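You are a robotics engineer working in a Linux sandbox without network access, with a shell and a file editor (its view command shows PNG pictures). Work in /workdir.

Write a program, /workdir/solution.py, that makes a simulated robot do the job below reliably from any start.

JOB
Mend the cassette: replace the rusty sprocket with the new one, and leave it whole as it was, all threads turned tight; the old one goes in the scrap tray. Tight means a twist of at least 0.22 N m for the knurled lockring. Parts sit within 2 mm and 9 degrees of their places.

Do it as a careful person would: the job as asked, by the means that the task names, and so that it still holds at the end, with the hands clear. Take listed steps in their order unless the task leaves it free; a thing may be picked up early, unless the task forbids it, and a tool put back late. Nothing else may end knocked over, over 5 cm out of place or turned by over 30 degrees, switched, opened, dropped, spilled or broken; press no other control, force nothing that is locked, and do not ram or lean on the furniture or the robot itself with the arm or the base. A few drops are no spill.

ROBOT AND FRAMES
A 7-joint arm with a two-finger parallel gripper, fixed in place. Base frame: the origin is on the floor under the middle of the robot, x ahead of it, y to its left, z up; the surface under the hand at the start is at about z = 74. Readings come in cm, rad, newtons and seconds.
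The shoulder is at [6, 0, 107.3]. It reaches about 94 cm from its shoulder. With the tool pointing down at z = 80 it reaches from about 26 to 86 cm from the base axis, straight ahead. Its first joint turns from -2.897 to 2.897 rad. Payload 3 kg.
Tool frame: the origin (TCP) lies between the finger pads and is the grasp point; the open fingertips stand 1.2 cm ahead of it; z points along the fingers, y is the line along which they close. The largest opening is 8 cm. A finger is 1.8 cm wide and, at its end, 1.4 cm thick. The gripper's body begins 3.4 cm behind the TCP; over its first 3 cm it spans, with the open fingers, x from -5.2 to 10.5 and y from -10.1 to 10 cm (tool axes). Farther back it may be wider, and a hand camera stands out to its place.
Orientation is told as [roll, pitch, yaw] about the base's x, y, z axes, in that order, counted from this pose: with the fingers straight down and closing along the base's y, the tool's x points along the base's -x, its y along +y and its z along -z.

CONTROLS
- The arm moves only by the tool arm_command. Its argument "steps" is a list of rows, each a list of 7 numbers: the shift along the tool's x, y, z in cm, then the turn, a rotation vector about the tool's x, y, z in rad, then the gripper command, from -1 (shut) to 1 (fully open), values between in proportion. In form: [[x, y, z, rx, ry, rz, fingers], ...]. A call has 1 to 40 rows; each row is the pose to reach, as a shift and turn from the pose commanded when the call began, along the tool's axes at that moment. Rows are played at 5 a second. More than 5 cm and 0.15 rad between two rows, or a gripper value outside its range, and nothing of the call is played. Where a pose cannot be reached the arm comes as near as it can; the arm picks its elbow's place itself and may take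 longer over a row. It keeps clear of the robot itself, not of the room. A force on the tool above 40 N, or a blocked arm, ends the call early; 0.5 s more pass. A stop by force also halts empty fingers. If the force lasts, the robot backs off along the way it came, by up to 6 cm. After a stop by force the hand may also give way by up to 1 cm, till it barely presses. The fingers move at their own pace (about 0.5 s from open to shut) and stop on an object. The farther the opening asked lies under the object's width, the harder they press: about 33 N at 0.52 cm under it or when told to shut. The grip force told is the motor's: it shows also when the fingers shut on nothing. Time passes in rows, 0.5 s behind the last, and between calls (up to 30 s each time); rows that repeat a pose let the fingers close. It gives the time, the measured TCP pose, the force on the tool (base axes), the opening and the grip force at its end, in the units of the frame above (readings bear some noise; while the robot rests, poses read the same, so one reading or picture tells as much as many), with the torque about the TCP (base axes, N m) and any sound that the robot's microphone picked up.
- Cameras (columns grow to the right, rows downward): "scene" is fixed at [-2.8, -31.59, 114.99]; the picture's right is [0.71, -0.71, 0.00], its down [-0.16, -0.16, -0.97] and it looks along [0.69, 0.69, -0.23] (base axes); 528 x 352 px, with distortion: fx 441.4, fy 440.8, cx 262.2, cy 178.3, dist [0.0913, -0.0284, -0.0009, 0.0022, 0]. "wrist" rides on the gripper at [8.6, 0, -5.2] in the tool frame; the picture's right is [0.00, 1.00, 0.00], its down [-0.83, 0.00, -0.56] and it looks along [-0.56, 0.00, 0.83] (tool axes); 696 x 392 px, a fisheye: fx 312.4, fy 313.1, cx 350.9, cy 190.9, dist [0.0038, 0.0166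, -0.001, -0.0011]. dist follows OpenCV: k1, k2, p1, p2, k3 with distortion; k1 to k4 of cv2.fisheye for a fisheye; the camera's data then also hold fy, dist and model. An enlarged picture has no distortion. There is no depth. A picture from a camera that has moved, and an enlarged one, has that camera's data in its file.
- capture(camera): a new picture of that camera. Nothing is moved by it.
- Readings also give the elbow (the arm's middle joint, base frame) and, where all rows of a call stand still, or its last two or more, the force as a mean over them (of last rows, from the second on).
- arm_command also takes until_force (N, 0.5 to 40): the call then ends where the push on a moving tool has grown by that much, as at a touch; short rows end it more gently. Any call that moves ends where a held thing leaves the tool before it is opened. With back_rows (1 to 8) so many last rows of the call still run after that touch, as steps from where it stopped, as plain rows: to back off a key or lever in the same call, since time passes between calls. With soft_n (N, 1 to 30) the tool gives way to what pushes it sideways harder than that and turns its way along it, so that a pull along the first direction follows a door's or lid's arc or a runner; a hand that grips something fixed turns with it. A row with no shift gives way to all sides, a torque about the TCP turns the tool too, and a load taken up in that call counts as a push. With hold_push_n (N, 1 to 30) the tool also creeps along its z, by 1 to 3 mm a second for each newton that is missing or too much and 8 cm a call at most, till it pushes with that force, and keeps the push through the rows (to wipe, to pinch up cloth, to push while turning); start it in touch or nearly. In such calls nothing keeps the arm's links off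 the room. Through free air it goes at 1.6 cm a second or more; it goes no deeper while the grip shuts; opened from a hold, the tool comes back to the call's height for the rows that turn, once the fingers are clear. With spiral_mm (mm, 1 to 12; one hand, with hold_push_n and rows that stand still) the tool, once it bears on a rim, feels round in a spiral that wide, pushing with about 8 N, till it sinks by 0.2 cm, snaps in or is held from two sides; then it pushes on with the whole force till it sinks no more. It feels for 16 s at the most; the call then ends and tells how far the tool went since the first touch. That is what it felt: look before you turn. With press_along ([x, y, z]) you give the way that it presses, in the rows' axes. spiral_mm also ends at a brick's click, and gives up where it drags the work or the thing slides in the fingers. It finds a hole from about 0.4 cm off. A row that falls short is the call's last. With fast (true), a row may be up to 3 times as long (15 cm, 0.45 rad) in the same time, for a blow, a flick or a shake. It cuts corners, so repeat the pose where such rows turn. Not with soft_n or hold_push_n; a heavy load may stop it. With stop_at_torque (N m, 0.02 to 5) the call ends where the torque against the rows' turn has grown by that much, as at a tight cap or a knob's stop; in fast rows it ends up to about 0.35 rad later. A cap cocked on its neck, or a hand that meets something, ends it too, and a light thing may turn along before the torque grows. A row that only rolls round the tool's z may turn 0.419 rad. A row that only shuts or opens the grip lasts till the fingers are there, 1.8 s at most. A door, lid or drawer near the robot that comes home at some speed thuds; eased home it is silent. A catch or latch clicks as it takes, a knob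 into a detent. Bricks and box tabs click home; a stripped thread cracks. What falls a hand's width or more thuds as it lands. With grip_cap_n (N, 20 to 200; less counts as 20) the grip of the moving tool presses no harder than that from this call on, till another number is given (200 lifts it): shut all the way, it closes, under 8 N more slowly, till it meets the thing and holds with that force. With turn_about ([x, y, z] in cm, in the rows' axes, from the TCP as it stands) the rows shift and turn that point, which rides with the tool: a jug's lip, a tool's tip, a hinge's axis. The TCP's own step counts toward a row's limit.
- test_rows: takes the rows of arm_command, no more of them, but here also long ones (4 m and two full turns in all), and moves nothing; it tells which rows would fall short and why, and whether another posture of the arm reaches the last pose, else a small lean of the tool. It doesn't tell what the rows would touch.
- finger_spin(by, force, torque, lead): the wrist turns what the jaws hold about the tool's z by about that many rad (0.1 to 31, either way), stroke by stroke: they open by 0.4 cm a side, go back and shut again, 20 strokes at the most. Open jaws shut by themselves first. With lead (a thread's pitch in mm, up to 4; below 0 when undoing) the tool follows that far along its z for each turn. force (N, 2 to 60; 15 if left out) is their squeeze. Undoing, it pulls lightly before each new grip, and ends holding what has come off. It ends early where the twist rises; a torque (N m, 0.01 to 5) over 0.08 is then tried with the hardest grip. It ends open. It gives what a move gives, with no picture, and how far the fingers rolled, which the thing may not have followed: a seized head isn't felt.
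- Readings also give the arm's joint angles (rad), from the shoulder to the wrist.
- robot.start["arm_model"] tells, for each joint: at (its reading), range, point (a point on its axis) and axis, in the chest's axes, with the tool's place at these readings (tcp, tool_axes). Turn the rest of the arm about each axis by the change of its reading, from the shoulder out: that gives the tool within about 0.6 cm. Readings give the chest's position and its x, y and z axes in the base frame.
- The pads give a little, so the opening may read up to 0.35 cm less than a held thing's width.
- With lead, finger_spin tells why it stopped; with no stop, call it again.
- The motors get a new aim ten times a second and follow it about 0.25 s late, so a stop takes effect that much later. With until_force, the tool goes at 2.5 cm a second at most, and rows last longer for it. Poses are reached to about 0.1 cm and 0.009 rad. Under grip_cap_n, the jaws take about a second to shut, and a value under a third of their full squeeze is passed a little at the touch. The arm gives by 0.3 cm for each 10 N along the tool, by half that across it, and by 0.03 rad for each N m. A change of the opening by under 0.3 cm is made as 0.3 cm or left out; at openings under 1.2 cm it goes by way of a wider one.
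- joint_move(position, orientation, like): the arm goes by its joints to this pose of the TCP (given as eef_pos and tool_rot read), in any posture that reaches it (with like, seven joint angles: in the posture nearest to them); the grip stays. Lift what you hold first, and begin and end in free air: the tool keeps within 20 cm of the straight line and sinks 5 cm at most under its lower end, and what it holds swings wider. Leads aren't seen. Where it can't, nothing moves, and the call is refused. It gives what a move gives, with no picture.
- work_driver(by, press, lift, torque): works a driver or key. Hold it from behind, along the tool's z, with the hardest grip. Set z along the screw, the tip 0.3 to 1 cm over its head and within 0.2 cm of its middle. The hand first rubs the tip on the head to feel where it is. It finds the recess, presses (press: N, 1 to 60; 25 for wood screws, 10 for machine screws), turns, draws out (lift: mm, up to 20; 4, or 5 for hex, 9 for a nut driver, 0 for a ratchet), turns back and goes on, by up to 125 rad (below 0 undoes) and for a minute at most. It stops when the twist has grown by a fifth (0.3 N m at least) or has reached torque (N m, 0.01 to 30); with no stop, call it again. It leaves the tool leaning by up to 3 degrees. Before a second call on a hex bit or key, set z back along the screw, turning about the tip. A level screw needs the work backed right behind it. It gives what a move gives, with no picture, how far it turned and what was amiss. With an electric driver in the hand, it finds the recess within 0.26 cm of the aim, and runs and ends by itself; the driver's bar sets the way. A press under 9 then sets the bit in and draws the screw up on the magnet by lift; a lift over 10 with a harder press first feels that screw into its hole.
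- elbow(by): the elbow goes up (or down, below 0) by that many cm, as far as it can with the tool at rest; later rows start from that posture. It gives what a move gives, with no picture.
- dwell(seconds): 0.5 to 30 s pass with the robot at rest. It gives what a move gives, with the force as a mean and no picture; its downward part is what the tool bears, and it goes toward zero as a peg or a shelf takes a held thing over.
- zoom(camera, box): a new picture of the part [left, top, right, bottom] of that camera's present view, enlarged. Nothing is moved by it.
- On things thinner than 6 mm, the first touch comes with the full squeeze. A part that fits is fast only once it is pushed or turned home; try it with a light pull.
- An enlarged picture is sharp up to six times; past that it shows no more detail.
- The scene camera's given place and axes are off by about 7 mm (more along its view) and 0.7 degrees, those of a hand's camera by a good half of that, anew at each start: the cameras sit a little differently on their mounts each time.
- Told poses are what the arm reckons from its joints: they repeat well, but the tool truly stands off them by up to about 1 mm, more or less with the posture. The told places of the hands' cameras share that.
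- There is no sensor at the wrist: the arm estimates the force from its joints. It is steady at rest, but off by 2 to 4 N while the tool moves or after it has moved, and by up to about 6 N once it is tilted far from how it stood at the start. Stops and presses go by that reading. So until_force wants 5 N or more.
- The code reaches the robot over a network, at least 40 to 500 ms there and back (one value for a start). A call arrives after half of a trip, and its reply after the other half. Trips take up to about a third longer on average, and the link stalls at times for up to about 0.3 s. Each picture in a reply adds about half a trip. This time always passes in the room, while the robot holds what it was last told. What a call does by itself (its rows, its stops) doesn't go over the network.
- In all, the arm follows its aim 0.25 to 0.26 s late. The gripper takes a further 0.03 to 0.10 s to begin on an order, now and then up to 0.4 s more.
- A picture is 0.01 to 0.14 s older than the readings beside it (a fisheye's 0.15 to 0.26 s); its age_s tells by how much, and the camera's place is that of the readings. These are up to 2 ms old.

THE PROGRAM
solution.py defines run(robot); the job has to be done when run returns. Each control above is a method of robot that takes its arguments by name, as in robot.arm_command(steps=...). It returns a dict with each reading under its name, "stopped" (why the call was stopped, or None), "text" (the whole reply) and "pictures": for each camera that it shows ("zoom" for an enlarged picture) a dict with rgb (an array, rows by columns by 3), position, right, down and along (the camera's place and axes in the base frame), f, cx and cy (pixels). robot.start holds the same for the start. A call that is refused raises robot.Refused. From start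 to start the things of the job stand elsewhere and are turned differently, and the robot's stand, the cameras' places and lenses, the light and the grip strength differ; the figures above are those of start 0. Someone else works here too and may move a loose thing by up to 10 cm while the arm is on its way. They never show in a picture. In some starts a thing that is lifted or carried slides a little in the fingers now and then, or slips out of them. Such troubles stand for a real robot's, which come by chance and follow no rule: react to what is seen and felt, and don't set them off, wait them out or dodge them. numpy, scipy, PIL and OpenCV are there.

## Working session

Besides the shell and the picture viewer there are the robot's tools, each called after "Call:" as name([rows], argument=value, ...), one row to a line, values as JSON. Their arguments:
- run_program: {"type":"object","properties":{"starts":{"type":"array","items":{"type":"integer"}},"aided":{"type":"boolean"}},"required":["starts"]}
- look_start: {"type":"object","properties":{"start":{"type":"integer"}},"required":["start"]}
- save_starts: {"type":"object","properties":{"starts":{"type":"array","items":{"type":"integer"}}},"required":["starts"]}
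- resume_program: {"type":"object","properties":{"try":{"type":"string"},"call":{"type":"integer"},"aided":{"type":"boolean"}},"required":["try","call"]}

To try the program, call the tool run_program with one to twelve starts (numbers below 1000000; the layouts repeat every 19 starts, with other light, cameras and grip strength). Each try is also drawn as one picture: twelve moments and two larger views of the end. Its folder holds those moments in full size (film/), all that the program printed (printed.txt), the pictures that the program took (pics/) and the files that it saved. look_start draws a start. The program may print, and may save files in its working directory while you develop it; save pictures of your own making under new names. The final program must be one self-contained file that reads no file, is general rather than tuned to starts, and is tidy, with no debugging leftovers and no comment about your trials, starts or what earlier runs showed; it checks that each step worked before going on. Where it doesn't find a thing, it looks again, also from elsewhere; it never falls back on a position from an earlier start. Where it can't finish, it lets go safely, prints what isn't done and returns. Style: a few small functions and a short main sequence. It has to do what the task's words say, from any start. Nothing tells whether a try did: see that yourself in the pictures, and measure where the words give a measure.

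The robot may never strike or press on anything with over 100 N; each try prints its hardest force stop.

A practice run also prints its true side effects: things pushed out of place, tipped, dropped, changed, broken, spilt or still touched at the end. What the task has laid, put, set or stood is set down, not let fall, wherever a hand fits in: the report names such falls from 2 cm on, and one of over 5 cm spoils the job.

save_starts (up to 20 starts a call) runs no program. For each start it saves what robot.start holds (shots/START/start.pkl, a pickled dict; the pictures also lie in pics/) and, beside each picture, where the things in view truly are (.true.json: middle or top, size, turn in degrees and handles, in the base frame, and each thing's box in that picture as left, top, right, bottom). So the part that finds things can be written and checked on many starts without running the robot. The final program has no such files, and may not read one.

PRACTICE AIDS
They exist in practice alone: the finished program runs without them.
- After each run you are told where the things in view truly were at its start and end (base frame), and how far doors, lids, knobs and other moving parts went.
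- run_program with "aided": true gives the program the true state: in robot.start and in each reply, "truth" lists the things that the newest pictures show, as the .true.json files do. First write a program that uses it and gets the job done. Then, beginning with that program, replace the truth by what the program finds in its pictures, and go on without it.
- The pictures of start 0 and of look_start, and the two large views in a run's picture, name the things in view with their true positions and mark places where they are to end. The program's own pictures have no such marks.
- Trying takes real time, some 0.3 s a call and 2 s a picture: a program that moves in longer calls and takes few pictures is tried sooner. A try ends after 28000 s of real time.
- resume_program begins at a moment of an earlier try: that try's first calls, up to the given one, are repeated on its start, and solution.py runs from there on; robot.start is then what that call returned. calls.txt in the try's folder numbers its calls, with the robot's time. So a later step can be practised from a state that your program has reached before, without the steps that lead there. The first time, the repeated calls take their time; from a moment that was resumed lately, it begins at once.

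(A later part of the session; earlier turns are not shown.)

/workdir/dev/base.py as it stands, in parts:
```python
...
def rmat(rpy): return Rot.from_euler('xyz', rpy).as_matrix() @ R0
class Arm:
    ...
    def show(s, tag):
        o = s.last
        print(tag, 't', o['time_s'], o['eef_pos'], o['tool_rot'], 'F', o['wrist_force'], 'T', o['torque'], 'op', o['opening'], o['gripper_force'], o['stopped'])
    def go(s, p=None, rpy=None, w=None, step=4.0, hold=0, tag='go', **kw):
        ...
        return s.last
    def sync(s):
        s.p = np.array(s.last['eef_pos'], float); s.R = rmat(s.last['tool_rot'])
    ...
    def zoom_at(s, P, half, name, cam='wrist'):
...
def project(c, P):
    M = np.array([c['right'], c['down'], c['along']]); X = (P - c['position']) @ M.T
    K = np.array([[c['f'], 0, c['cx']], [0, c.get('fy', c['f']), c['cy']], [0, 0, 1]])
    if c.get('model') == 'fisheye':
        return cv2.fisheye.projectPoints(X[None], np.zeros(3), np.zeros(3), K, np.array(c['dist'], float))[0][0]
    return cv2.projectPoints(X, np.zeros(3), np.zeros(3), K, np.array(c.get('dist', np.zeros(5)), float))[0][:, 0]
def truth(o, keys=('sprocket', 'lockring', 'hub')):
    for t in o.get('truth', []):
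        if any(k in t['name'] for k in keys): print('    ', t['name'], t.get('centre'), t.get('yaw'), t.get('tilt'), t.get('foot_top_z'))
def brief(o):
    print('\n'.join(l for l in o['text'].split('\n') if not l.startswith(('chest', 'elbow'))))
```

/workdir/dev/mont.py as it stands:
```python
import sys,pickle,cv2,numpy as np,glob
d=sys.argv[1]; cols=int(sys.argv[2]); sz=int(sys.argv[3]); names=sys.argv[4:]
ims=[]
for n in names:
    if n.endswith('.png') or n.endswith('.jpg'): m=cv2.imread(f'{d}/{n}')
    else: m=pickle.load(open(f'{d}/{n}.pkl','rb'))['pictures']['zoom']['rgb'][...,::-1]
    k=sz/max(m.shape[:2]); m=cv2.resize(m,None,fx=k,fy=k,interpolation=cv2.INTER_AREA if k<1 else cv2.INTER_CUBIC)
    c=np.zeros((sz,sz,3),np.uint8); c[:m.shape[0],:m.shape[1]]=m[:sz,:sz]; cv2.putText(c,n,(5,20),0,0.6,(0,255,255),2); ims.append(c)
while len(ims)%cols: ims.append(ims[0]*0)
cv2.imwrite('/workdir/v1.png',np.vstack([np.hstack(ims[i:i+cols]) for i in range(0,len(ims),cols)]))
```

View /workdir/v1.png

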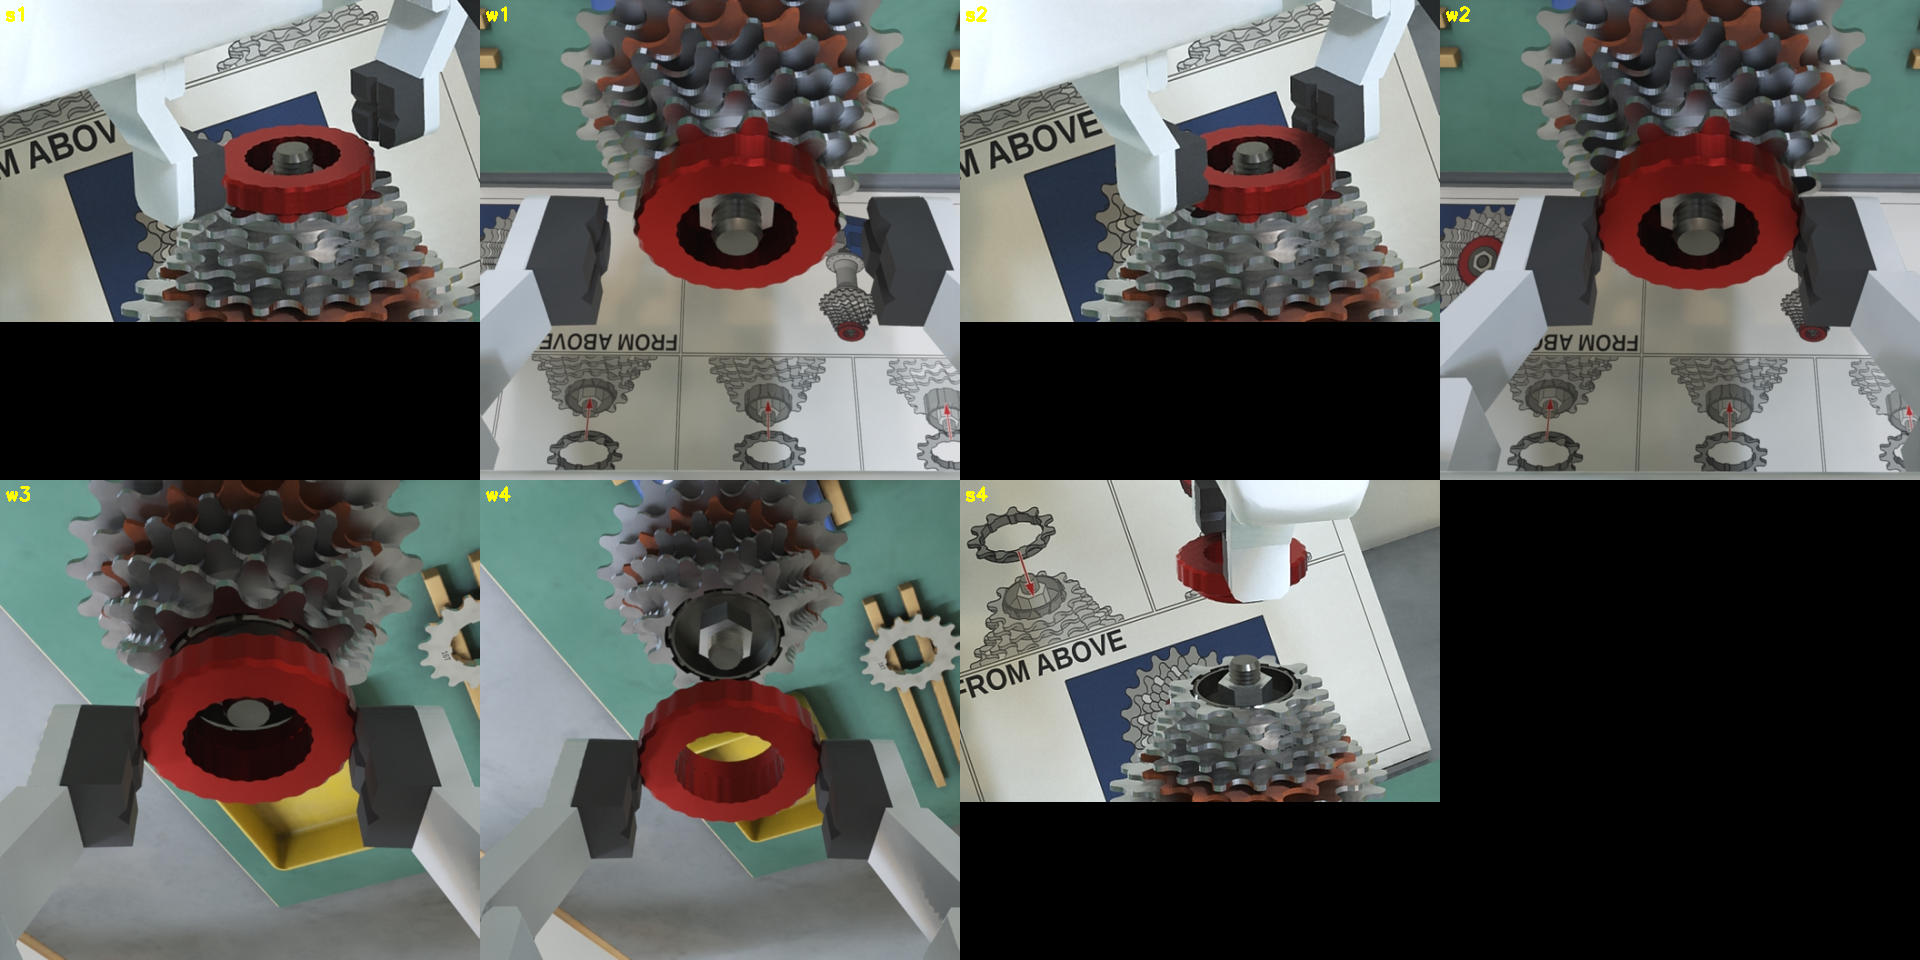

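```bash
cd /workdir && cat > dev/ortho.py <<'EOF'
import sys; sys.path.insert(0,'/workdir/dev')
from base import *
def ortho(c, ctr, hx, hy, res):
    xs = np.arange(-hx, hx, res); ys = np.arange(-hy, hy, res)
    X, Y = np.meshgrid(xs, ys, indexing='ij')
    P = np.stack([X, Y, 0*X], -1).reshape(-1, 3) + ctr
    uv = project(c, P).reshape(*X.shape, 2).astype(np.float32)
    return cv2.remap(c['rgb'], uv[..., 0], uv[..., 1], cv2.INTER_CUBIC)
EOF
python3 -c "
import sys; sys.path.insert(0,'dev')
from ortho import *
c=pickle.load(open('shots/3/start.pkl','rb'))['pictures']['wrist']
m=ortho(c,[64.6,31.4,76.2],20,45,0.05)[...,::-1].copy()
for y in range(-40,45,5): cv2.line(m,(int((y+45)*20),0),(int((y+45)*20),800),(0,0,255),1); cv2.putText(m,str(y),(int((y+45)*20),15),0,.5,(0,0,255))
for x in range(-15,20,5): cv2.line(m,(0,int((x+20)*20)),(1800,int((x+20)*20)),(0,0,255),1); cv2.putText(m,str(x),(0,int((x+20)*20)),0,.5,(0,0,255))
cv2.imwrite('v1.png',m)
for n in ['card1','hub2','new1']:
    z=pickle.load(open(f'runs/003_start3/{n}.pkl','rb')); print(z['box'],z['text'],{k:v for k,v in z['pictures']['zoom'].items() if k!='rgb'},z['full']['along'],z['full']['position'])
for s in range(5):
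    c=pickle.load(open(f'shots/{s}/start.pkl','rb'))['pictures']['wrist']; print(c['f'],c['fy'],c['cx'],c['cy'],c['dist'])
"
```

```text
[218, 175, 347, 303] 4.83 times; it has an f, cx and cy of its own {'position': array([ 49.99,  31.45, 109.42]), 'right': array([0.003 , 1.    , 0.0037]), 'down': array([ 0.5454, -0.0047,  0.8382]), 'along': array([ 8.382e-01, -4.000e-04, -5.454e-01]), 'f': 1508.1, 'cx': 714.7, 'cy': 87.8, 'age_s': 0.214} [ 8.380e-01 -5.000e-04 -5.457e-01] [ 49.99  31.45 109.42]
[244, 35, 458, 250] 2.86 times; it has an f, cx and cy of its own {'position': array([ 64.  ,  31.42, 104.11]), 'right': array([ 0.004 ,  1.    , -0.0032]), 'down': array([ 0.9803, -0.0034,  0.1974]), 'along': array([ 0.1973, -0.0039, -0.9803]), 'f': 893.3, 'cx': 347.4, 'cy': 512.1, 'age_s': 0.22} [ 0.1967 -0.0042 -0.9805] [ 64.    31.42 104.07]
[283, 104, 476, 297] 3.31 times; it has an f, cx and cy of its own {'position': array([64.55, 13.04, 89.75]), 'right': array([-0.0021,  1.    , -0.0024]), 'down': array([0.9232, 0.0029, 0.3844]), 'along': array([ 0.3845, -0.0014, -0.9232]), 'f': 1033.1, 'cx': 239.0, 'cy': 311.0, 'age_s': 0.231} [ 3.850e-01 -9.000e-04 -9.229e-01] [64.57 13.06 89.83]
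312.4 313.1 350.9 190.9 [ 0.0038  0.0166 -0.001  -0.0011]
312.4 313.1 350.9 190.9 [ 0.0038  0.0166 -0.001  -0.0011]
312.4 313.1 350.9 190.9 [ 0.0038  0.0166 -0.001  -0.0011]
312.4 313.1 350.9 190.9 [ 0.0038  0.0166 -0.001  -0.0011]
312.4 313.1 350.9 190.9 [ 0.0038  0.0166 -0.001  -0.0011]
```

View /workdir/v1.png

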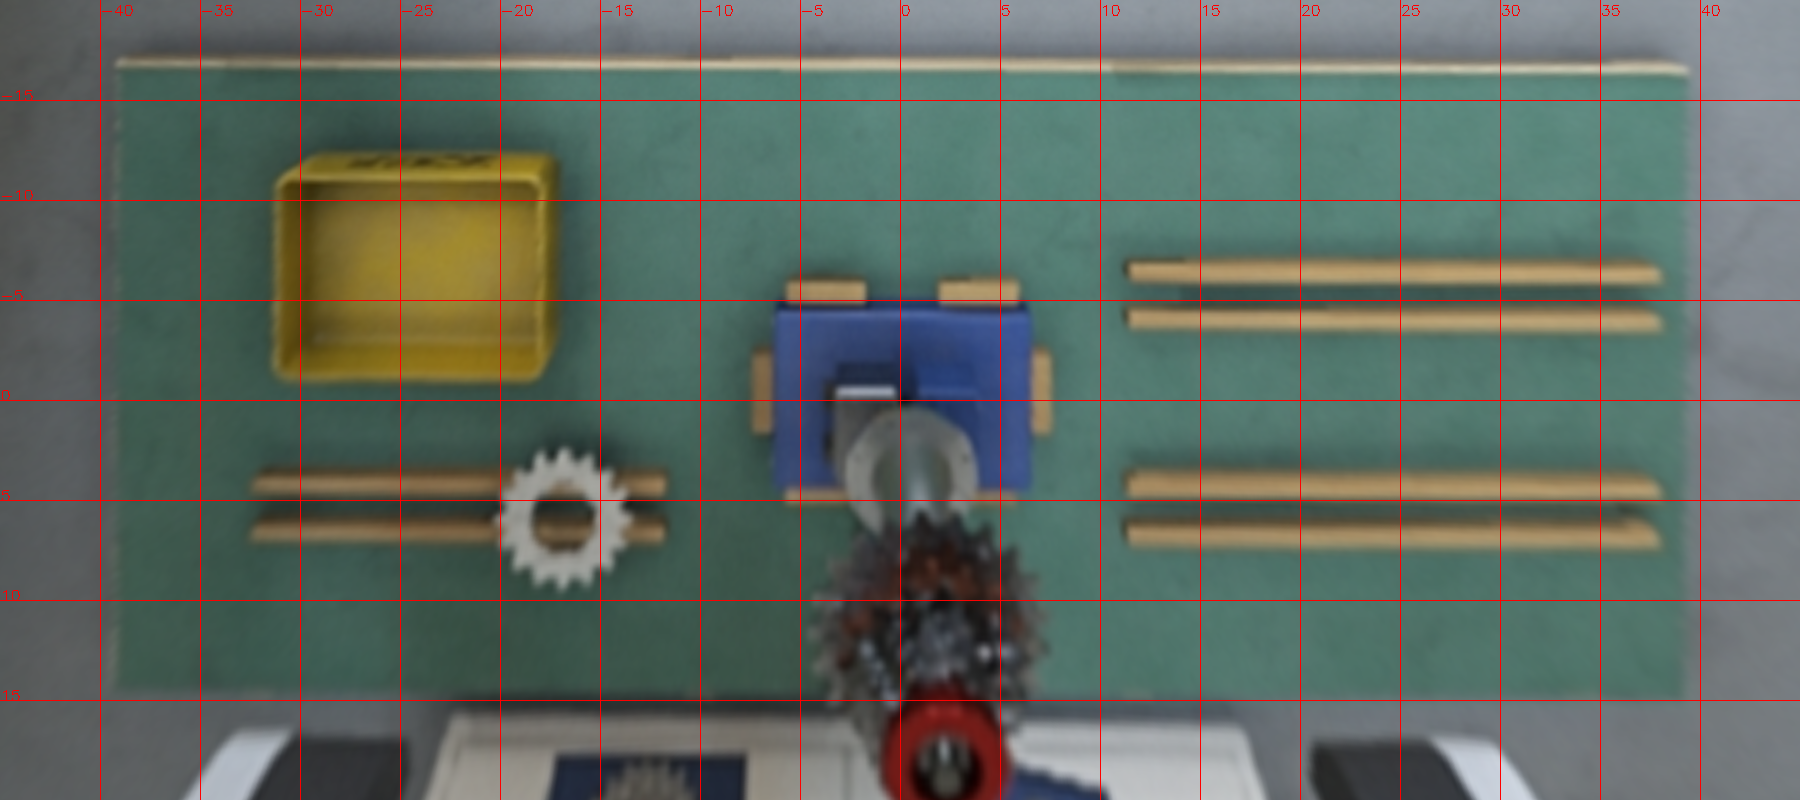

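```bash
cd /workdir && tail -7 runs/004_start3/calls.txt; cat > dev/e3.py <<'EOF'
def run(robot):
    a = Arm(robot); a.g = 3.3/4-1
    hub = np.array([64.6, 31.4, 0])
    spots = [hub + [-11.5, y, 0] for y in (22, 14.5, 6.5, -2, -11)] + [hub + [-2, -36, 0], np.array([57.6, 7.4, 0.4])]
    def park(s, z, w, name, zp):
        a.go(s + [0, 0, 96.5], [0, 0, 0])
        a.go(s + [0, 0, 80], hold=2)
        a.zoom_at(a.p - [0, 0, 0.9], 4, name + '_hand')
        a.go(s + [0, 0, z + 0.5], hold=1)
        a.go(s + [0, 0, z - 0.4], step=0.1, until_force=5, tag='down')
        a.go(w=w + 1.0, hold=1)
        a.go(a.p + [0, 0, 3], step=1.5)
        a.go(s + [4.5, 0, 80], [0, 0.45, 0], hold=3) if abs(s[1] - hub[1]) > 14 else a.go(s + [0, 0, 81], [0, 0, 0], hold=3)
        truth(a.zoom_at(s + [0, 0, zp], 3.8, name + '_park'), (name,))
        a.go(s + [0, 0, 82], [0, 0, 0])
        a.go(s + [0, 0, 96.5], [0, 0, 0])
    park(spots[0], 75.4 + 1.8, 4, 'lockring', 76.5)
    for i, name in enumerate(['eleven', 'twelve', 'thirteen', 'fourteen', 'fifteen', 'rusty']):
        top = 91.05 - 0.475 * i; D = 4.7 + 0.4 * i
        a.go(hub + [5.5, 0, 96.5], [0, 0.5, 0], w=min(8, D + 1.2))
        a.go(hub + [5.5, 0, 93], hold=3)
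        a.zoom_at(hub + [0, 0, top], 3.4, name + '_top')
        a.go(hub + [5.5, 0, 96.5])
        a.go(hub + [0, 0, 95], [0, 0, 0], hold=2)
        a.go(hub + [0, 0, top + 1.4], step=1, hold=1)
        a.go(hub + [0, 0, top + 0.3], step=0.1, until_force=5, tag='touch')
        a.go(hub + [0, 0, top + 0.83], hold=1)
        a.go(w=D - 1.0, hold=2, tag='grip')
        truth(a.zoom_at(hub + [0, 0, top], 4, name + '_grip'), (name,))
        a.go(hub + [0, 0, 94], step=0.25, until_force=20, tag='lift')
        a.go(hub + [0, 0, 94], hold=1)
        truth(a.zoom_at(hub + [0, 0, 92.2], 4.5, name + '_up'), (name,))
        a.go(hub + [0, 0, 96.5])
        park(spots[i + 1], 75.4 + 1.3, D, name, 75.9)
    a.go(hub + [5.5, 0, 96.5], [0, 0.5, 0], w=8)
    a.go(hub + [5.5, 0, 93], hold=3)
    a.zoom_at(hub + [0, 0, 90.5], 3.4, 'bare_top')
    a.go(hub + [5.5, 0, 96.5])
    a.go(hub + [0, 0, 95], [0, 0, 0], hold=2)
    a.zoom_at(hub + [0, 0, 90], 3.4, 'bare_side')
EOF
cat dev/base.py dev/e3.py > solution.py
```

```text
20 115.6 s capture
21 115.7 s zoom
22 118.1 s arm_command
23 118.1 s capture
24 118.5 s zoom
25 118.6 s capture
26 118.7 s zoom
```

Call:
resume_program(try="004_start3", call=22, aided=true)

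```text
start 3: the program crashed; ended at 136 s after 17 calls; force stops 1, the hardest at 40 N; side effects: none; picture: runs/005_start3/film.png
truly, at the start (base frame, cm): new sprocket middle [70.6, 14.4, 76.4], turned -90.0 degrees; fifteen tooth sprocket middle [64.6, 31.4, 88.9], turned -90.0 degrees; fourteen tooth sprocket middle [64.6, 31.4, 89.4], turned -90.0 degrees; thirteen tooth sprocket middle [64.6, 31.4, 89.8], turned -90.0 degrees; twelve tooth sprocket middle [64.6, 31.4, 90.3], turned -90.0 degrees; eleven tooth sprocket middle [64.6, 31.4, 90.8], turned -90.0 degrees; knurled lockring middle [64.6, 31.4, 91.2], turned -90.0 degrees; rusty sprocket middle [64.6, 31.4, 88.4], turned -90.0 degrees; scrap tray top [57.6, 7.4, 75.8], turned 90.0 degrees; rear hub in its axle vice middle [64.6, 31.4, 83.7], turned -90.0 degrees; cassette work board middle [64.6, 31.4, 75.1], turned -90.0 degrees; scrap tray middle [57.6, 7.4, 76.8], turned -90.0 degrees
truly, at the end (base frame, cm): new sprocket middle [70.6, 14.4, 76.4], turned -90.0 degrees; fifteen tooth sprocket middle [64.6, 31.4, 88.9], turned -90.0 degrees; fourteen tooth sprocket middle [64.6, 31.4, 89.4], turned -90.0 degrees; thirteen tooth sprocket middle [64.6, 31.4, 89.9], turned -90.0 degrees; twelve tooth sprocket middle [64.6, 31.4, 90.3], turned -89.0 degrees; eleven tooth sprocket middle [64.6, 31.4, 90.8], turned -88.0 degrees; knurled lockring middle [53.4, 53.2, 76.0], turned -169.0 degrees; rusty sprocket middle [64.6, 31.4, 88.4], turned -90.0 degrees; rear hub in its axle vice middle [64.6, 31.4, 83.7], turned -90.0 degrees; cassette work board middle [64.6, 31.4, 75.1], turned -90.0 degrees
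go t 120.5 [60.87, 38.44, 96.38] [0.005, 0.01, -1.387] F [-0.2, 1.8, -0.8] T [-0.24, -0.15, 0.01] op 3.85 35.2 None
go t 122.0 [60.78, 38.86, 84.82] [0.007, -0.005, -1.388] F [-0.2, 1.8, 4.6] T [-0.31, -0.15, 0.05] op 3.85 35.7 stopped in row 5: the force on the tool passed its limit at 40 N (the readings are from after the stop); the commanded pose is now the measured one
go t 124.7 [53.19, 53.33, 77.79] [0.005, 0.002, -1.39] F [-1.5, 0.5, 0.6] T [-0.1, -0.22, 0.02] op 3.85 35.7 None
down t 127.0 [53.22, 53.29, 77.42] [0.005, 0.002, -1.39] F [-1.9, -1.6, 1.0] T [0.08, -0.33, 0.04] op 3.85 35.6 stopped in row 8: the force on the tool changed by as much as was asked; the commanded pose now lies on the row's line, as far along as the tool got
go t 128.2 [53.23, 53.29, 77.42] [0.005, 0.002, -1.39] F [-1.6, -1.2, 0.7] T [0.07, -0.34, 0.04] op 4.96 0.1 None
go t 129.3 [53.22, 53.27, 80.39] [0.005, 0.002, -1.39] F [0.5, 0.5, -0.3] T [-0.23, 0.0, -0.01] op 4.96 0.0 None
go t 130.3 [53.77, 53.17, 80.35] [-0.02, 0.043, -1.261] F [-0.8, 0.4, 1.6] T [-0.1, -0.1, -0.03] op 4.96 0.0 None
     knurled lockring [53.4, 53.2, 76.0] -169.0 0 [75.4, 76.5]
go t 131.6 [52.95, 55.59, 80.44] [-0.021, -0.197, -1.26] F [-0.1, 1.2, 0.1] T [-0.18, -0.09, 0.06] op 4.96 0.1 None
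go t 132.4 [52.8, 56.07, 83.25] [-0.019, -0.19, -1.26] F [0.5, 2.3, -0.4] T [-0.29, 0.01, 0.01] op 4.96 0.0 None
go t 134.3 [36.86, 33.62, 86.85] [-0.014, 0.311, -1.267] F [-0.2, 0.6, 2.5] T [-0.11, -0.06, 0.0] op 5.87 0.2 None
go t 135.7 [37.04, 32.93, 83.44] [-0.017, 0.309, -1.268] F [2.0, -0.5, -0.2] T [0.04, -0.02, -0.02] op 5.87 0.1 None
Traceback (most recent call last):
  File "solution.py", line 70, in run
    a.zoom_at(hub + [0, 0, top], 3.4, name + '_top')
    ~~~~~~~~~^^^^^^^^^^^^^^^^^^^^^^^^^^^^^^^^^^^^^^^
  File "solution.py", line 34, in zoom_at
    z = s.r.zoom(camera=cam, box=box)
Refused: 714 is not a number from 0 to 696
```

```bash
cd /workdir && python3 - <<'EOF'
s=open('dev/base.py').read()
a=s.index('    def go('); b=s.index('    def sync(')
s=s[:a]+'''    def go(s, p=None, rpy=None, w=None, step=4.0, hold=0, tag=None, fix=0, **kw):
        tp = s.p if p is None else np.array(p, float); R = s.R if rpy is None else rmat(rpy)
        if w is not None: s.g = w / 4 - 1
        mp, mR = np.array(s.last['eef_pos']), rmat(s.last['tool_rot'])
        d = mR.T @ (tp - mp); rv = Rot.from_matrix(mR.T @ R).as_rotvec()
        if p is None and rpy is None and not fix: d, rv = d * 0, rv * 0
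        q7 = s.last['joint angles'][6]
        if not -3.5 < q7 + rv[2] < 2.0 and abs(rv[2]) > 1: rv = rv * (1 - 2 * np.pi / np.linalg.norm(rv))
        n = int(max(1, np.ceil(np.linalg.norm(d) / step), np.ceil(np.linalg.norm(rv) / 0.14)))
        rows = [[*(d * k / n), *(rv * k / n), s.g] for k in range(1, n + 1)]
        rows += [rows[-1]] * hold
        s.last = s.r.arm_command(steps=[[float(v) for v in r] for r in rows], **kw)
        s.p, s.R = tp, R
        err = np.linalg.norm(tp - s.last['eef_pos'])
        if s.last['stopped']: s.p = np.array(s.last['eef_pos'], float)
        elif err > 0.6: brief(s.last); raise RuntimeError('fell short')
        if tag or s.last['stopped']: s.show(tag)
        if fix > 1 and not s.last['stopped']: s.go(hold=1, fix=fix - 1, tag=tag)
        return s.last
'''+s[b:]
s=s.replace("o['gripper_force'], o['stopped'])","o['gripper_force'], (o['stopped'] or '')[:60])")
open('dev/base.py','w').write(s)
s=open('dev/e3.py').read()
s=s.replace("    park(spots[0]","    a.go(rpy=[0, 0, 0])\n    park(spots[0]").replace("step=1, hold=1)","step=1, hold=1, fix=3, tag='fix')")
open('dev/e3.py','w').write(s)
EOF
cat dev/base.py dev/e3.py > solution.py
```

```text
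(no output)
```

Call:
resume_program(try="004_start3", call=22, aided=true)

```text
start 3: the program crashed; ended at 142 s after 15 calls; force stops 0; side effects: none; picture: runs/006_start3/film.png
truly, at the start (base frame, cm): new sprocket middle [70.6, 14.4, 76.4], turned -90.0 degrees; fifteen tooth sprocket middle [64.6, 31.4, 88.9], turned -90.0 degrees; fourteen tooth sprocket middle [64.6, 31.4, 89.4], turned -90.0 degrees; thirteen tooth sprocket middle [64.6, 31.4, 89.8], turned -90.0 degrees; twelve tooth sprocket middle [64.6, 31.4, 90.3], turned -90.0 degrees; eleven tooth sprocket middle [64.6, 31.4, 90.8], turned -90.0 degrees; knurled lockring middle [64.6, 31.4, 91.2], turned -90.0 degrees; rusty sprocket middle [64.6, 31.4, 88.4], turned -90.0 degrees; scrap tray top [57.6, 7.4, 75.8], turned 90.0 degrees; rear hub in its axle vice middle [64.6, 31.4, 83.7], turned -90.0 degrees; cassette work board middle [64.6, 31.4, 75.1], turned -90.0 degrees; scrap tray middle [57.6, 7.4, 76.8], turned -90.0 degrees
truly, at the end (base frame, cm): new sprocket middle [70.6, 14.4, 76.4], turned -90.0 degrees; fifteen tooth sprocket middle [64.6, 31.4, 88.9], turned -90.0 degrees; fourteen tooth sprocket middle [64.6, 31.4, 89.4], turned -90.0 degrees; thirteen tooth sprocket middle [64.6, 31.4, 89.9], turned -90.0 degrees; twelve tooth sprocket middle [64.6, 31.4, 90.3], turned -90.0 degrees; eleven tooth sprocket middle [64.6, 31.4, 90.8], turned -90.0 degrees; knurled lockring middle [53.2, 53.4, 76.0], turned -89.0 degrees; rusty sprocket middle [64.6, 31.4, 88.4], turned -90.0 degrees; scrap tray top [57.6, 7.4, 75.8], turned 90.0 degrees; rear hub in its axle vice middle [64.6, 31.4, 83.7], turned -90.0 degrees; cassette work board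 middle [64.6, 31.4, 75.1], turned -90.0 degrees; cassette leaflet middle [93.0, 28.6, 87.3], turned -91.0 degrees; scrap tray middle [57.6, 7.4, 76.8], turned -90.0 degrees
down t 132.1 [53.09, 53.41, 77.34] [-0.002, 0.002, -0.003] F [-0.6, 1.9, 0.3] T [-0.28, -0.16, 0.02] op 3.85 35.6 stopped in row 8: the force on the tool changed by as much a
     knurled lockring [53.2, 53.4, 76.0] -89.0 0 [75.4, 76.5]
time_s: 142.0
eef_pos: [68.66, 33.37, 96.31]
tool_rot: [0.002, 0.455, 0.005]
wrist_force: [1.9, -1.7, 0.1]
torque: [0.12, -0.14, -0.05]
opening: 5.87
gripper_force: 0.1
joint angles: [0.374, 1.159, 0.19, 0.48, 0.037, 1.916, 0.489]
out of reach, approached as far as the arm can: row 7 (row 7: the arm is stretched; short by 2.5 cm and 0.052 rad)
joints allow a turn about the tool's z of: [1.571, -4.189]
Traceback (most recent call last):
  File "solution.py", line 76, in run
    a.go(hub + [5.5, 0, 96.5], [0, 0.5, 0], w=min(8, D + 1.2))
    ~~~~^^^^^^^^^^^^^^^^^^^^^^^^^^^^^^^^^^^^^^^^^^^^^^^^^^^^^^
  File "solution.py", line 27, in go
    elif err > 0.6: brief(s.last); raise RuntimeError('fell short')
                                   ^^^^^^^^^^^^^^^^^^^^^^^^^^^^^^^^
RuntimeError: fell short
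```

```bash
cd /workdir && sed -i 's/\[5.5, 0, 96.5\], \[0, 0.5, 0\]/[5.5, 0, 96.5], [0, 0.25, 0]/; s/\[5.5, 0, 93\]/[5.5, 0, 95]/' dev/e3.py && cat dev/base.py dev/e3.py > solution.py
```

```text
(no output)
```

Call:
resume_program(try="004_start3", call=22, aided=true)

```text
start 3: the program ran to its end; ended at 347 s after 214 calls; force stops 0; side effects: none; picture: runs/007_start3/film.png
truly, at the start (base frame, cm): new sprocket middle [70.6, 14.4, 76.4], turned -90.0 degrees; fifteen tooth sprocket middle [64.6, 31.4, 88.9], turned -90.0 degrees; fourteen tooth sprocket middle [64.6, 31.4, 89.4], turned -90.0 degrees; thirteen tooth sprocket middle [64.6, 31.4, 89.8], turned -90.0 degrees; twelve tooth sprocket middle [64.6, 31.4, 90.3], turned -90.0 degrees; eleven tooth sprocket middle [64.6, 31.4, 90.8], turned -90.0 degrees; knurled lockring middle [64.6, 31.4, 91.2], turned -90.0 degrees; rusty sprocket middle [64.6, 31.4, 88.4], turned -90.0 degrees; scrap tray top [57.6, 7.4, 75.8], turned 90.0 degrees; rear hub in its axle vice middle [64.6, 31.4, 83.7], turned -90.0 degrees; cassette work board middle [64.6, 31.4, 75.1], turned -90.0 degrees; scrap tray middle [57.6, 7.4, 76.8], turned -90.0 degrees
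truly, at the end (base frame, cm): new sprocket middle [70.6, 14.4, 76.4], turned -90.0 degrees; fifteen tooth sprocket middle [62.6, -4.6, 75.6], turned -90.0 degrees; fourteen tooth sprocket middle [53.0, 20.4, 75.6], turned -89.0 degrees; thirteen tooth sprocket middle [53.1, 29.4, 75.6], turned -90.0 degrees; twelve tooth sprocket middle [53.1, 38.0, 75.6], turned -90.0 degrees; eleven tooth sprocket middle [53.1, 46.0, 75.6], turned -90.0 degrees; knurled lockring middle [53.2, 53.4, 76.0], turned -89.0 degrees; rusty sprocket middle [57.6, 7.4, 76.0], turned -90.0 degrees; scrap tray top [57.6, 7.5, 75.8], turned 90.0 degrees; rear hub in its axle vice middle [64.6, 31.4, 83.7], turned -90.0 degrees; cassette work board middle [64.6, 31.4, 75.1], turned -90.0 degrees; cassette leaflet middle [93.0, 28.6, 87.3], turned -91.0 degrees; scrap tray middle [57.6, 7.5, 76.8], turned -90.0 degrees
4] -90.0 0 [89.1, 89.6]
lift t 255.8 [64.61, 31.42, 93.96] [-0.001, 0.0, 0.002] F [1.7, 0.5, -0.3] T [-0.06, 0.08, -0.16] op 5.78 32.6 
     fourteen tooth sprocket [64.5, 31.3, 93.0] -89.0 1 [92.7, 93.3]
down t 264.7 [53.0, 20.45, 76.71] [-0.002, -0.001, 0.003] F [1.4, -0.4, -0.1] T [-0.04, 0.08, 0.02] op 5.78 32.3 stopped in row 8: the force on the tool changed by as much a
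     fourteen tooth sprocket [53.0, 20.4, 75.6] -89.0 0 [75.4, 75.9]
fix t 277.8 [64.57, 31.36, 90.56] [0.002, 0.0, 0.002] F [1.0, 1.7, 0.0] T [-0.28, 0.14, 0.09] op 7.48 0.1 
fix t 278.7 [64.61, 31.45, 90.57] [0.002, 0.0, 0.002] F [1.9, 1.7, 0.6] T [-0.37, 0.21, 0.04] op 7.48 0.1 
fix t 279.7 [64.61, 31.45, 90.57] [0.002, 0.0, 0.002] F [1.9, 1.7, 0.6] T [-0.36, 0.21, 0.04] op 7.48 0.1 
touch t 282.6 [64.58, 31.38, 89.38] [-0.002, -0.003, -0.005] F [-0.8, 1.7, 0.1] T [-0.17, -0.12, -0.02] op 7.48 0.1 
grip t 284.9 [64.6, 31.41, 90.01] [-0.002, -0.003, 0.004] F [-1.1, -0.6, 1.0] T [0.01, -0.16, -0.02] op 6.18 32.5 
     fifteen tooth sprocket [64.6, 31.4, 88.9] -90.0 0 [88.6, 89.1]
lift t 288.9 [64.65, 31.38, 94.01] [0.001, 0.0, -0.002] F [0.3, 1.6, -0.4] T [-0.17, -0.04, 0.06] op 6.18 32.8 
     fifteen tooth sprocket [64.5, 31.4, 92.9] -90.0 0 [92.6, 93.1]
down t 298.5 [62.65, -4.59, 76.77] [-0.002, -0.005, 0.0] F [1.3, 1.7, 0.2] T [-0.19, 0.12, 0.01] op 6.18 32.3 stopped in row 8: the force on the tool changed by as much a
     fifteen tooth sprocket [62.6, -4.6, 75.6] -90.0 0 [75.4, 75.9]
fix t 313.6 [64.62, 31.32, 90.09] [-0.002, -0.005, 0.003] F [-0.4, 1.6, -1.6] T [-0.28, -0.13, 0.2] op 7.88 0.0 
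fix t 314.6 [64.63, 31.46, 90.07] [0.002, 0.0, -0.002] F [-0.2, 0.4, -0.2] T [-0.2, -0.19, 0.05] op 7.88 0.0 
fix t 315.5 [64.56, 31.39, 90.09] [0.003, 0.0, -0.002] F [1.0, 0.5, -1.0] T [-0.22, -0.03, 0.11] op 7.88 0.1 
touch t 318.5 [64.62, 31.42, 88.94] [0.002, 0.0, -0.002] F [0.2, 0.7, 0.3] T [-0.19, -0.02, 0.09] op 7.88 0.0 
grip t 320.8 [64.61, 31.42, 89.49] [-0.003, 0.005, 0.007] F [-1.4, 1.9, 0.6] T [-0.3, -0.18, -0.02] op 6.58 32.6 
     rusty sprocket [64.6, 31.4, 88.4] -90.0 0 [88.2, 88.7]
lift t 325.3 [64.6, 31.42, 94.04] [-0.001, -0.005, 0.0] F [1.1, -0.6, 0.4] T [0.01, 0.01, 0.1] op 6.58 31.8 
     rusty sprocket [64.6, 31.4, 92.9] -90.0 1 [92.6, 93.2]
down t 334.5 [57.6, 7.4, 77.17] [0.0, -0.002, -0.004] F [0.2, 1.0, 1.1] T [-0.1, 0.1, 0.03] op 6.58 32.1 stopped in row 8: the force on the tool changed by as much a
     rusty sprocket [57.6, 7.4, 76.0] -90.0 0 [75.8, 76.3]
```

```bash
cd /workdir && grep -E "^(touch|grip)" runs/007_start3/printed.txt | cut -c1-130 | head -8; python3 dev/mont.py runs/007_start3 3 640 eleven_top twelve_top thirteen_top rusty_top bare_top bare_side; cp v1.png v2.png; python3 dev/mont.py runs/007_start3 3 640 eleven_park twelve_park thirteen_park fourteen_park fifteen_park rusty_park
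```

```text
touch t 151.6 [64.59, 31.38, 91.29] [-0.002, -0.002, 0.003] F [0.7, -0.2, 1.5] T [-0.03, 0.03, 0.07] op 5.87 0.0 
grip t 153.9 [64.58, 31.41, 91.93] [-0.002, -0.002, -0.005] F [-0.1, -2.0, 0.7] T [0.23, -0.13, -0.04] op 4.58 33.1 
touch t 184.8 [64.65, 31.36, 90.86] [0.0, 0.007, 0.0] F [1.4, 0.7, -0.1] T [-0.19, 0.05, 0.0] op 6.27 0.0 
grip t 187.1 [64.53, 31.37, 91.41] [0.0, -0.005, 0.0] F [0.9, 0.4, 1.2] T [0.07, 0.16, 0.03] op 4.96 32.5 
touch t 218.0 [64.56, 31.37, 90.39] [-0.002, 0.0, -0.005] F [1.9, -0.3, 1.1] T [-0.03, 0.06, 0.1] op 6.67 0.1 
grip t 220.3 [64.61, 31.45, 90.87] [-0.002, 0.0, 0.004] F [1.4, -0.8, -0.3] T [0.03, 0.01, -0.05] op 5.37 32.3 
touch t 249.8 [64.54, 31.46, 89.99] [-0.002, 0.0, 0.002] F [1.3, 2.0, -0.8] T [-0.24, -0.02, 0.11] op 7.06 0.1 
grip t 252.1 [64.66, 31.38, 90.42] [0.004, 0.007, -0.007] F [-0.1, -0.4, 0.6] T [0.06, 0.08, 0.08] op 5.78 32.1 
```

View /workdir/v2.png

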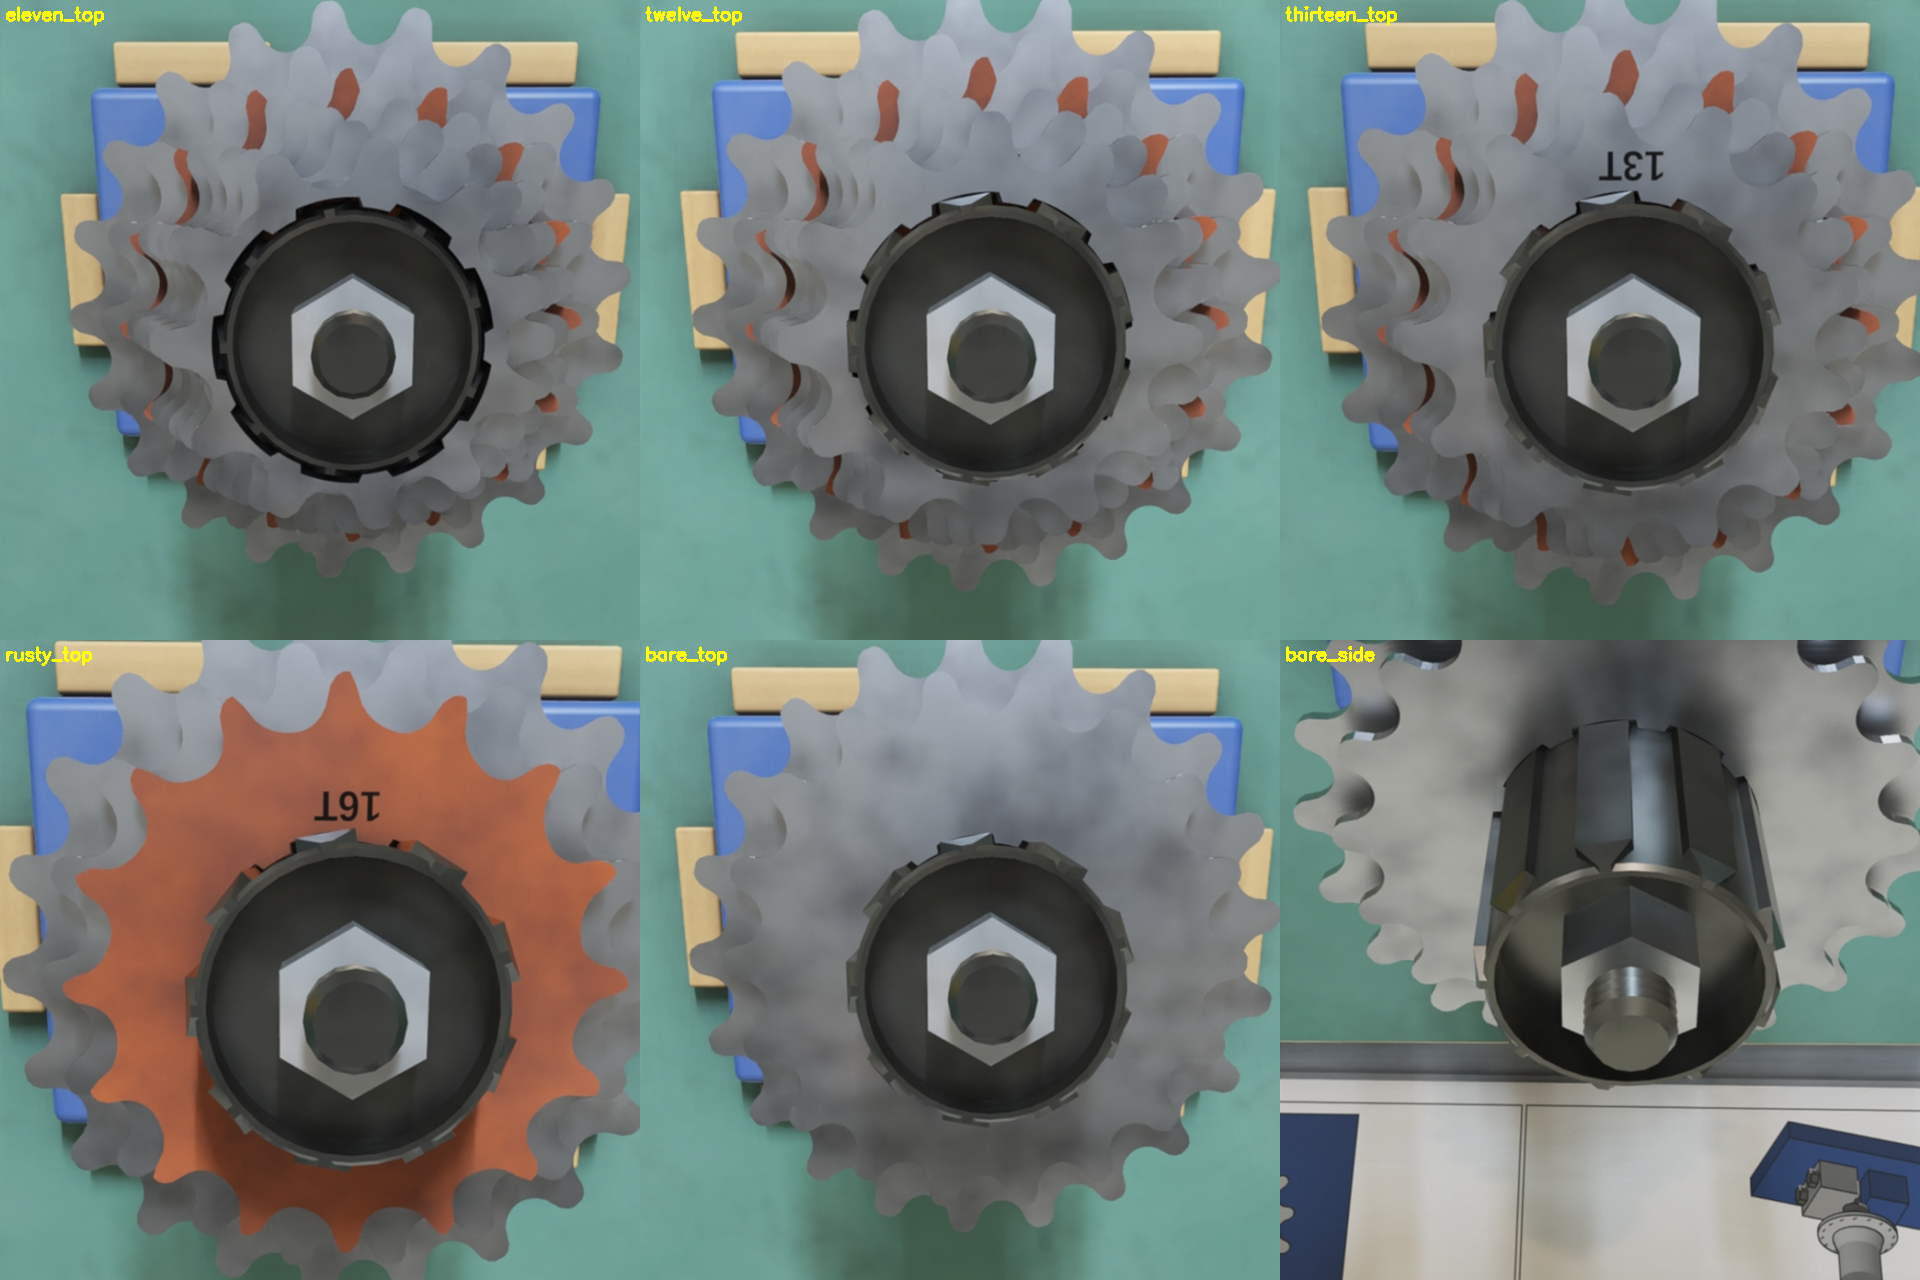

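View /workdir/v1.png

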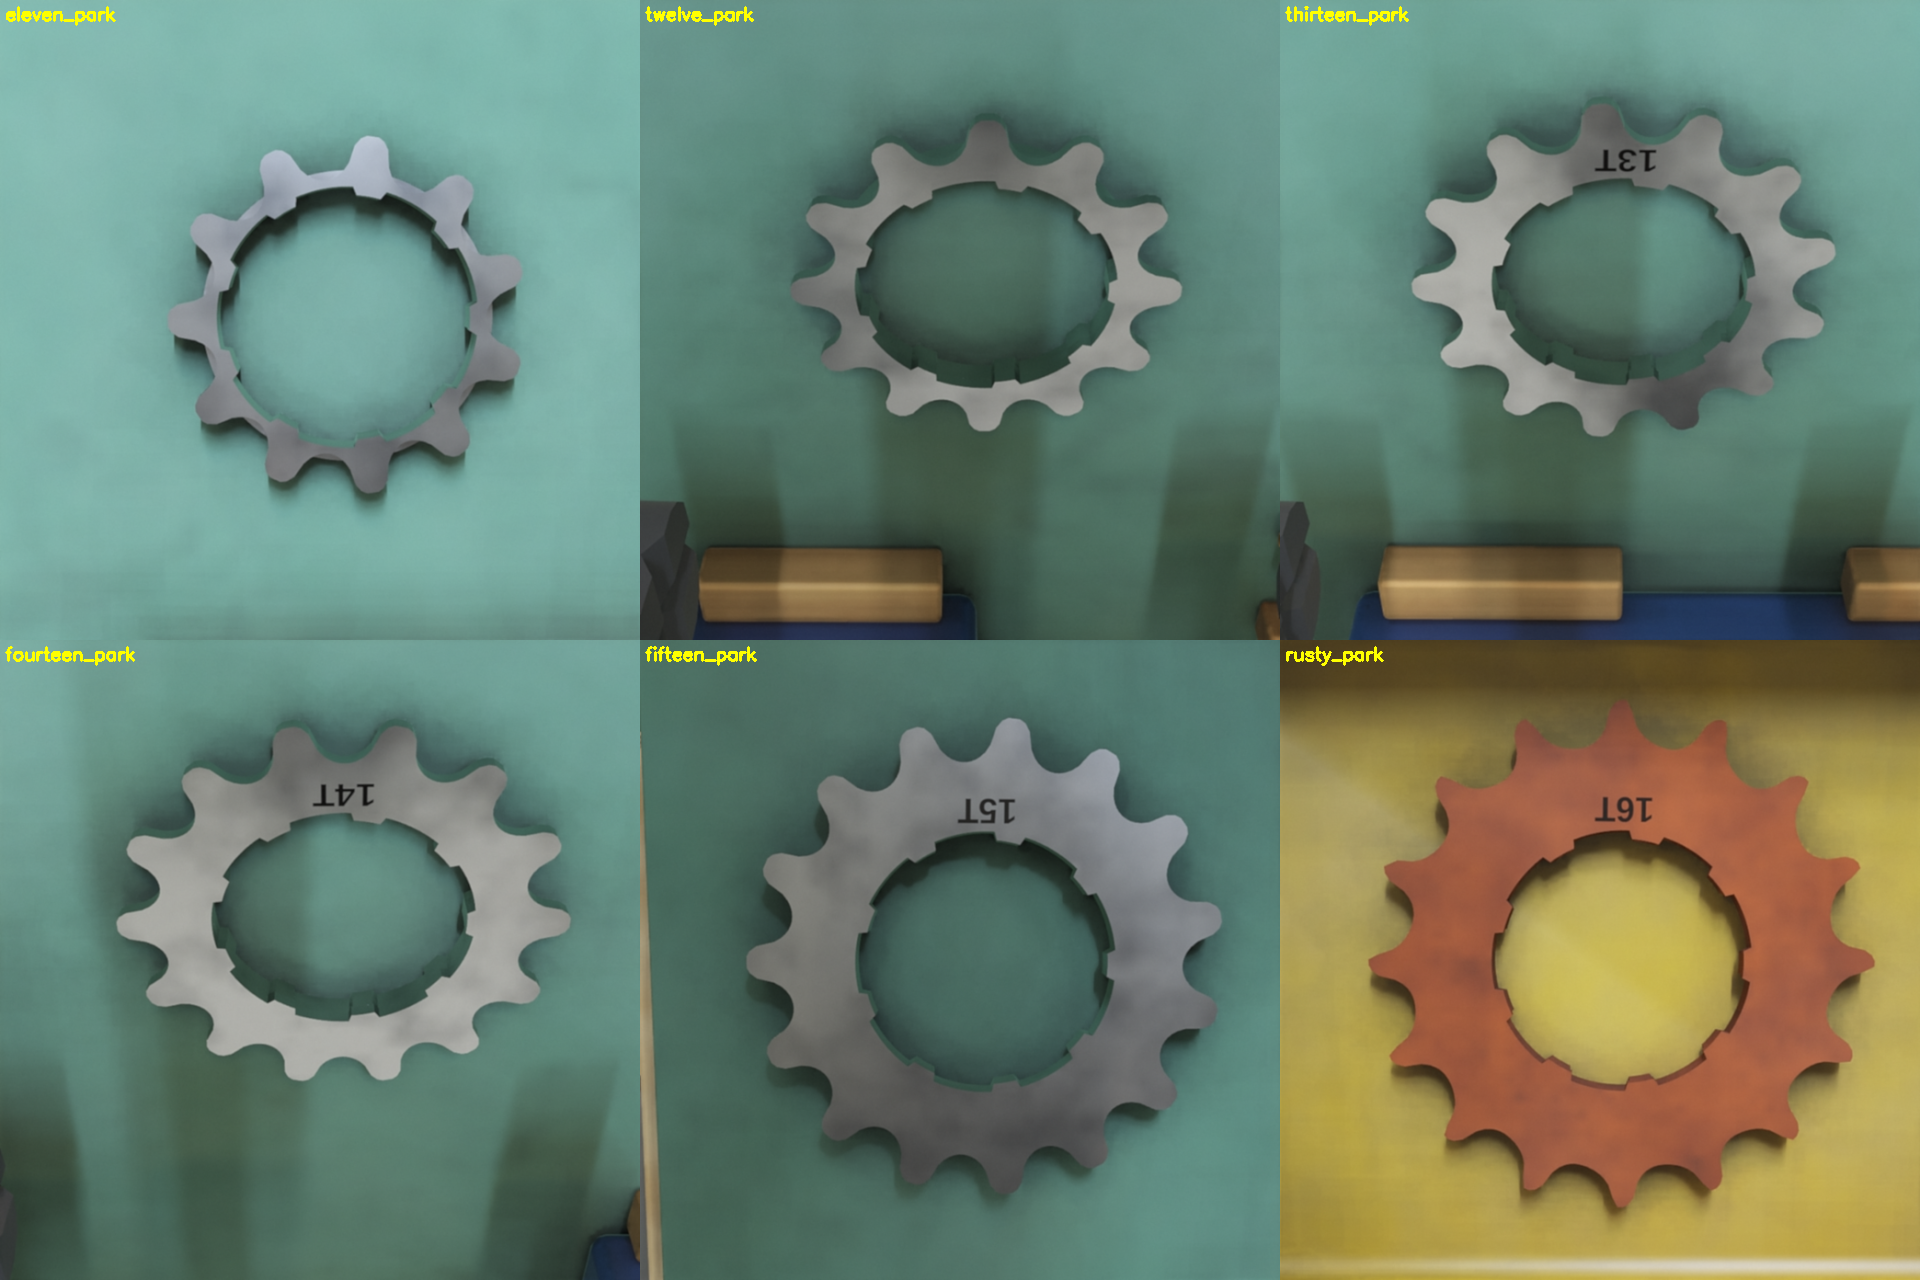

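```bash
cd /workdir && tail -2 runs/007_start3/calls.txt; cat > dev/e4.py <<'EOF'
def run(robot):
    a = Arm(robot)
    hub = np.array([64.6, 31.4, 0]); new = np.array([70.6, 14.4, 0])
    y0 = np.pi / 16
    a.go(new + [0, 0, 95], [0, 0, y0], w=7.8)
    a.go(new + [0, 0, 81], hold=2)
    a.zoom_at(new + [0, 0, 76.7], 4.2, 'new_park')
    a.go(new + [0, 0, 77.3], step=1, hold=1)
    a.go(w=5.5, hold=2, tag='grip')
    a.go(new + [0, 0, 82], hold=2)
    truth(a.zoom_at(a.p - [0, 0, 0.7], 4.5, 'new_hand'), ('new',))
    a.go(new + [0, 0, 95])
    a.go(hub + [0, 0, 95], hold=2)
    truth(a.zoom_at(a.p - [0, 0, 0.7], 4.5, 'new_hand2'), ('new',))
    for dx, dy, da in [(0, 0, 0), (.1, 0, 0), (0, .1, 0), (-.15, 0, 0), (0, -.15, 0), (0, 0, 3), (0, 0, -6), (.1, 0, 4), (.2, 0, 0), (0, .2, 0), (0, 0, 9), (0, -.3, 0)]:
        print('---', dx, dy, da)
        a.go(hub + [dx, dy, 92.6], [0, 0, y0 + np.radians(da)], hold=2, tag='over')
        a.go(hub + [dx, dy, 90.6], step=0.1, until_force=10, tag='in')
        truth(robot.capture(camera='wrist'), ('new', 'hub'))
        a.go(a.p * [1, 1, 0] + [0, 0, 92.6], step=0.3)
EOF
cat dev/base.py dev/e4.py > solution.py
```

```text
235 347.3 s capture
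236 347.4 s zoom
```

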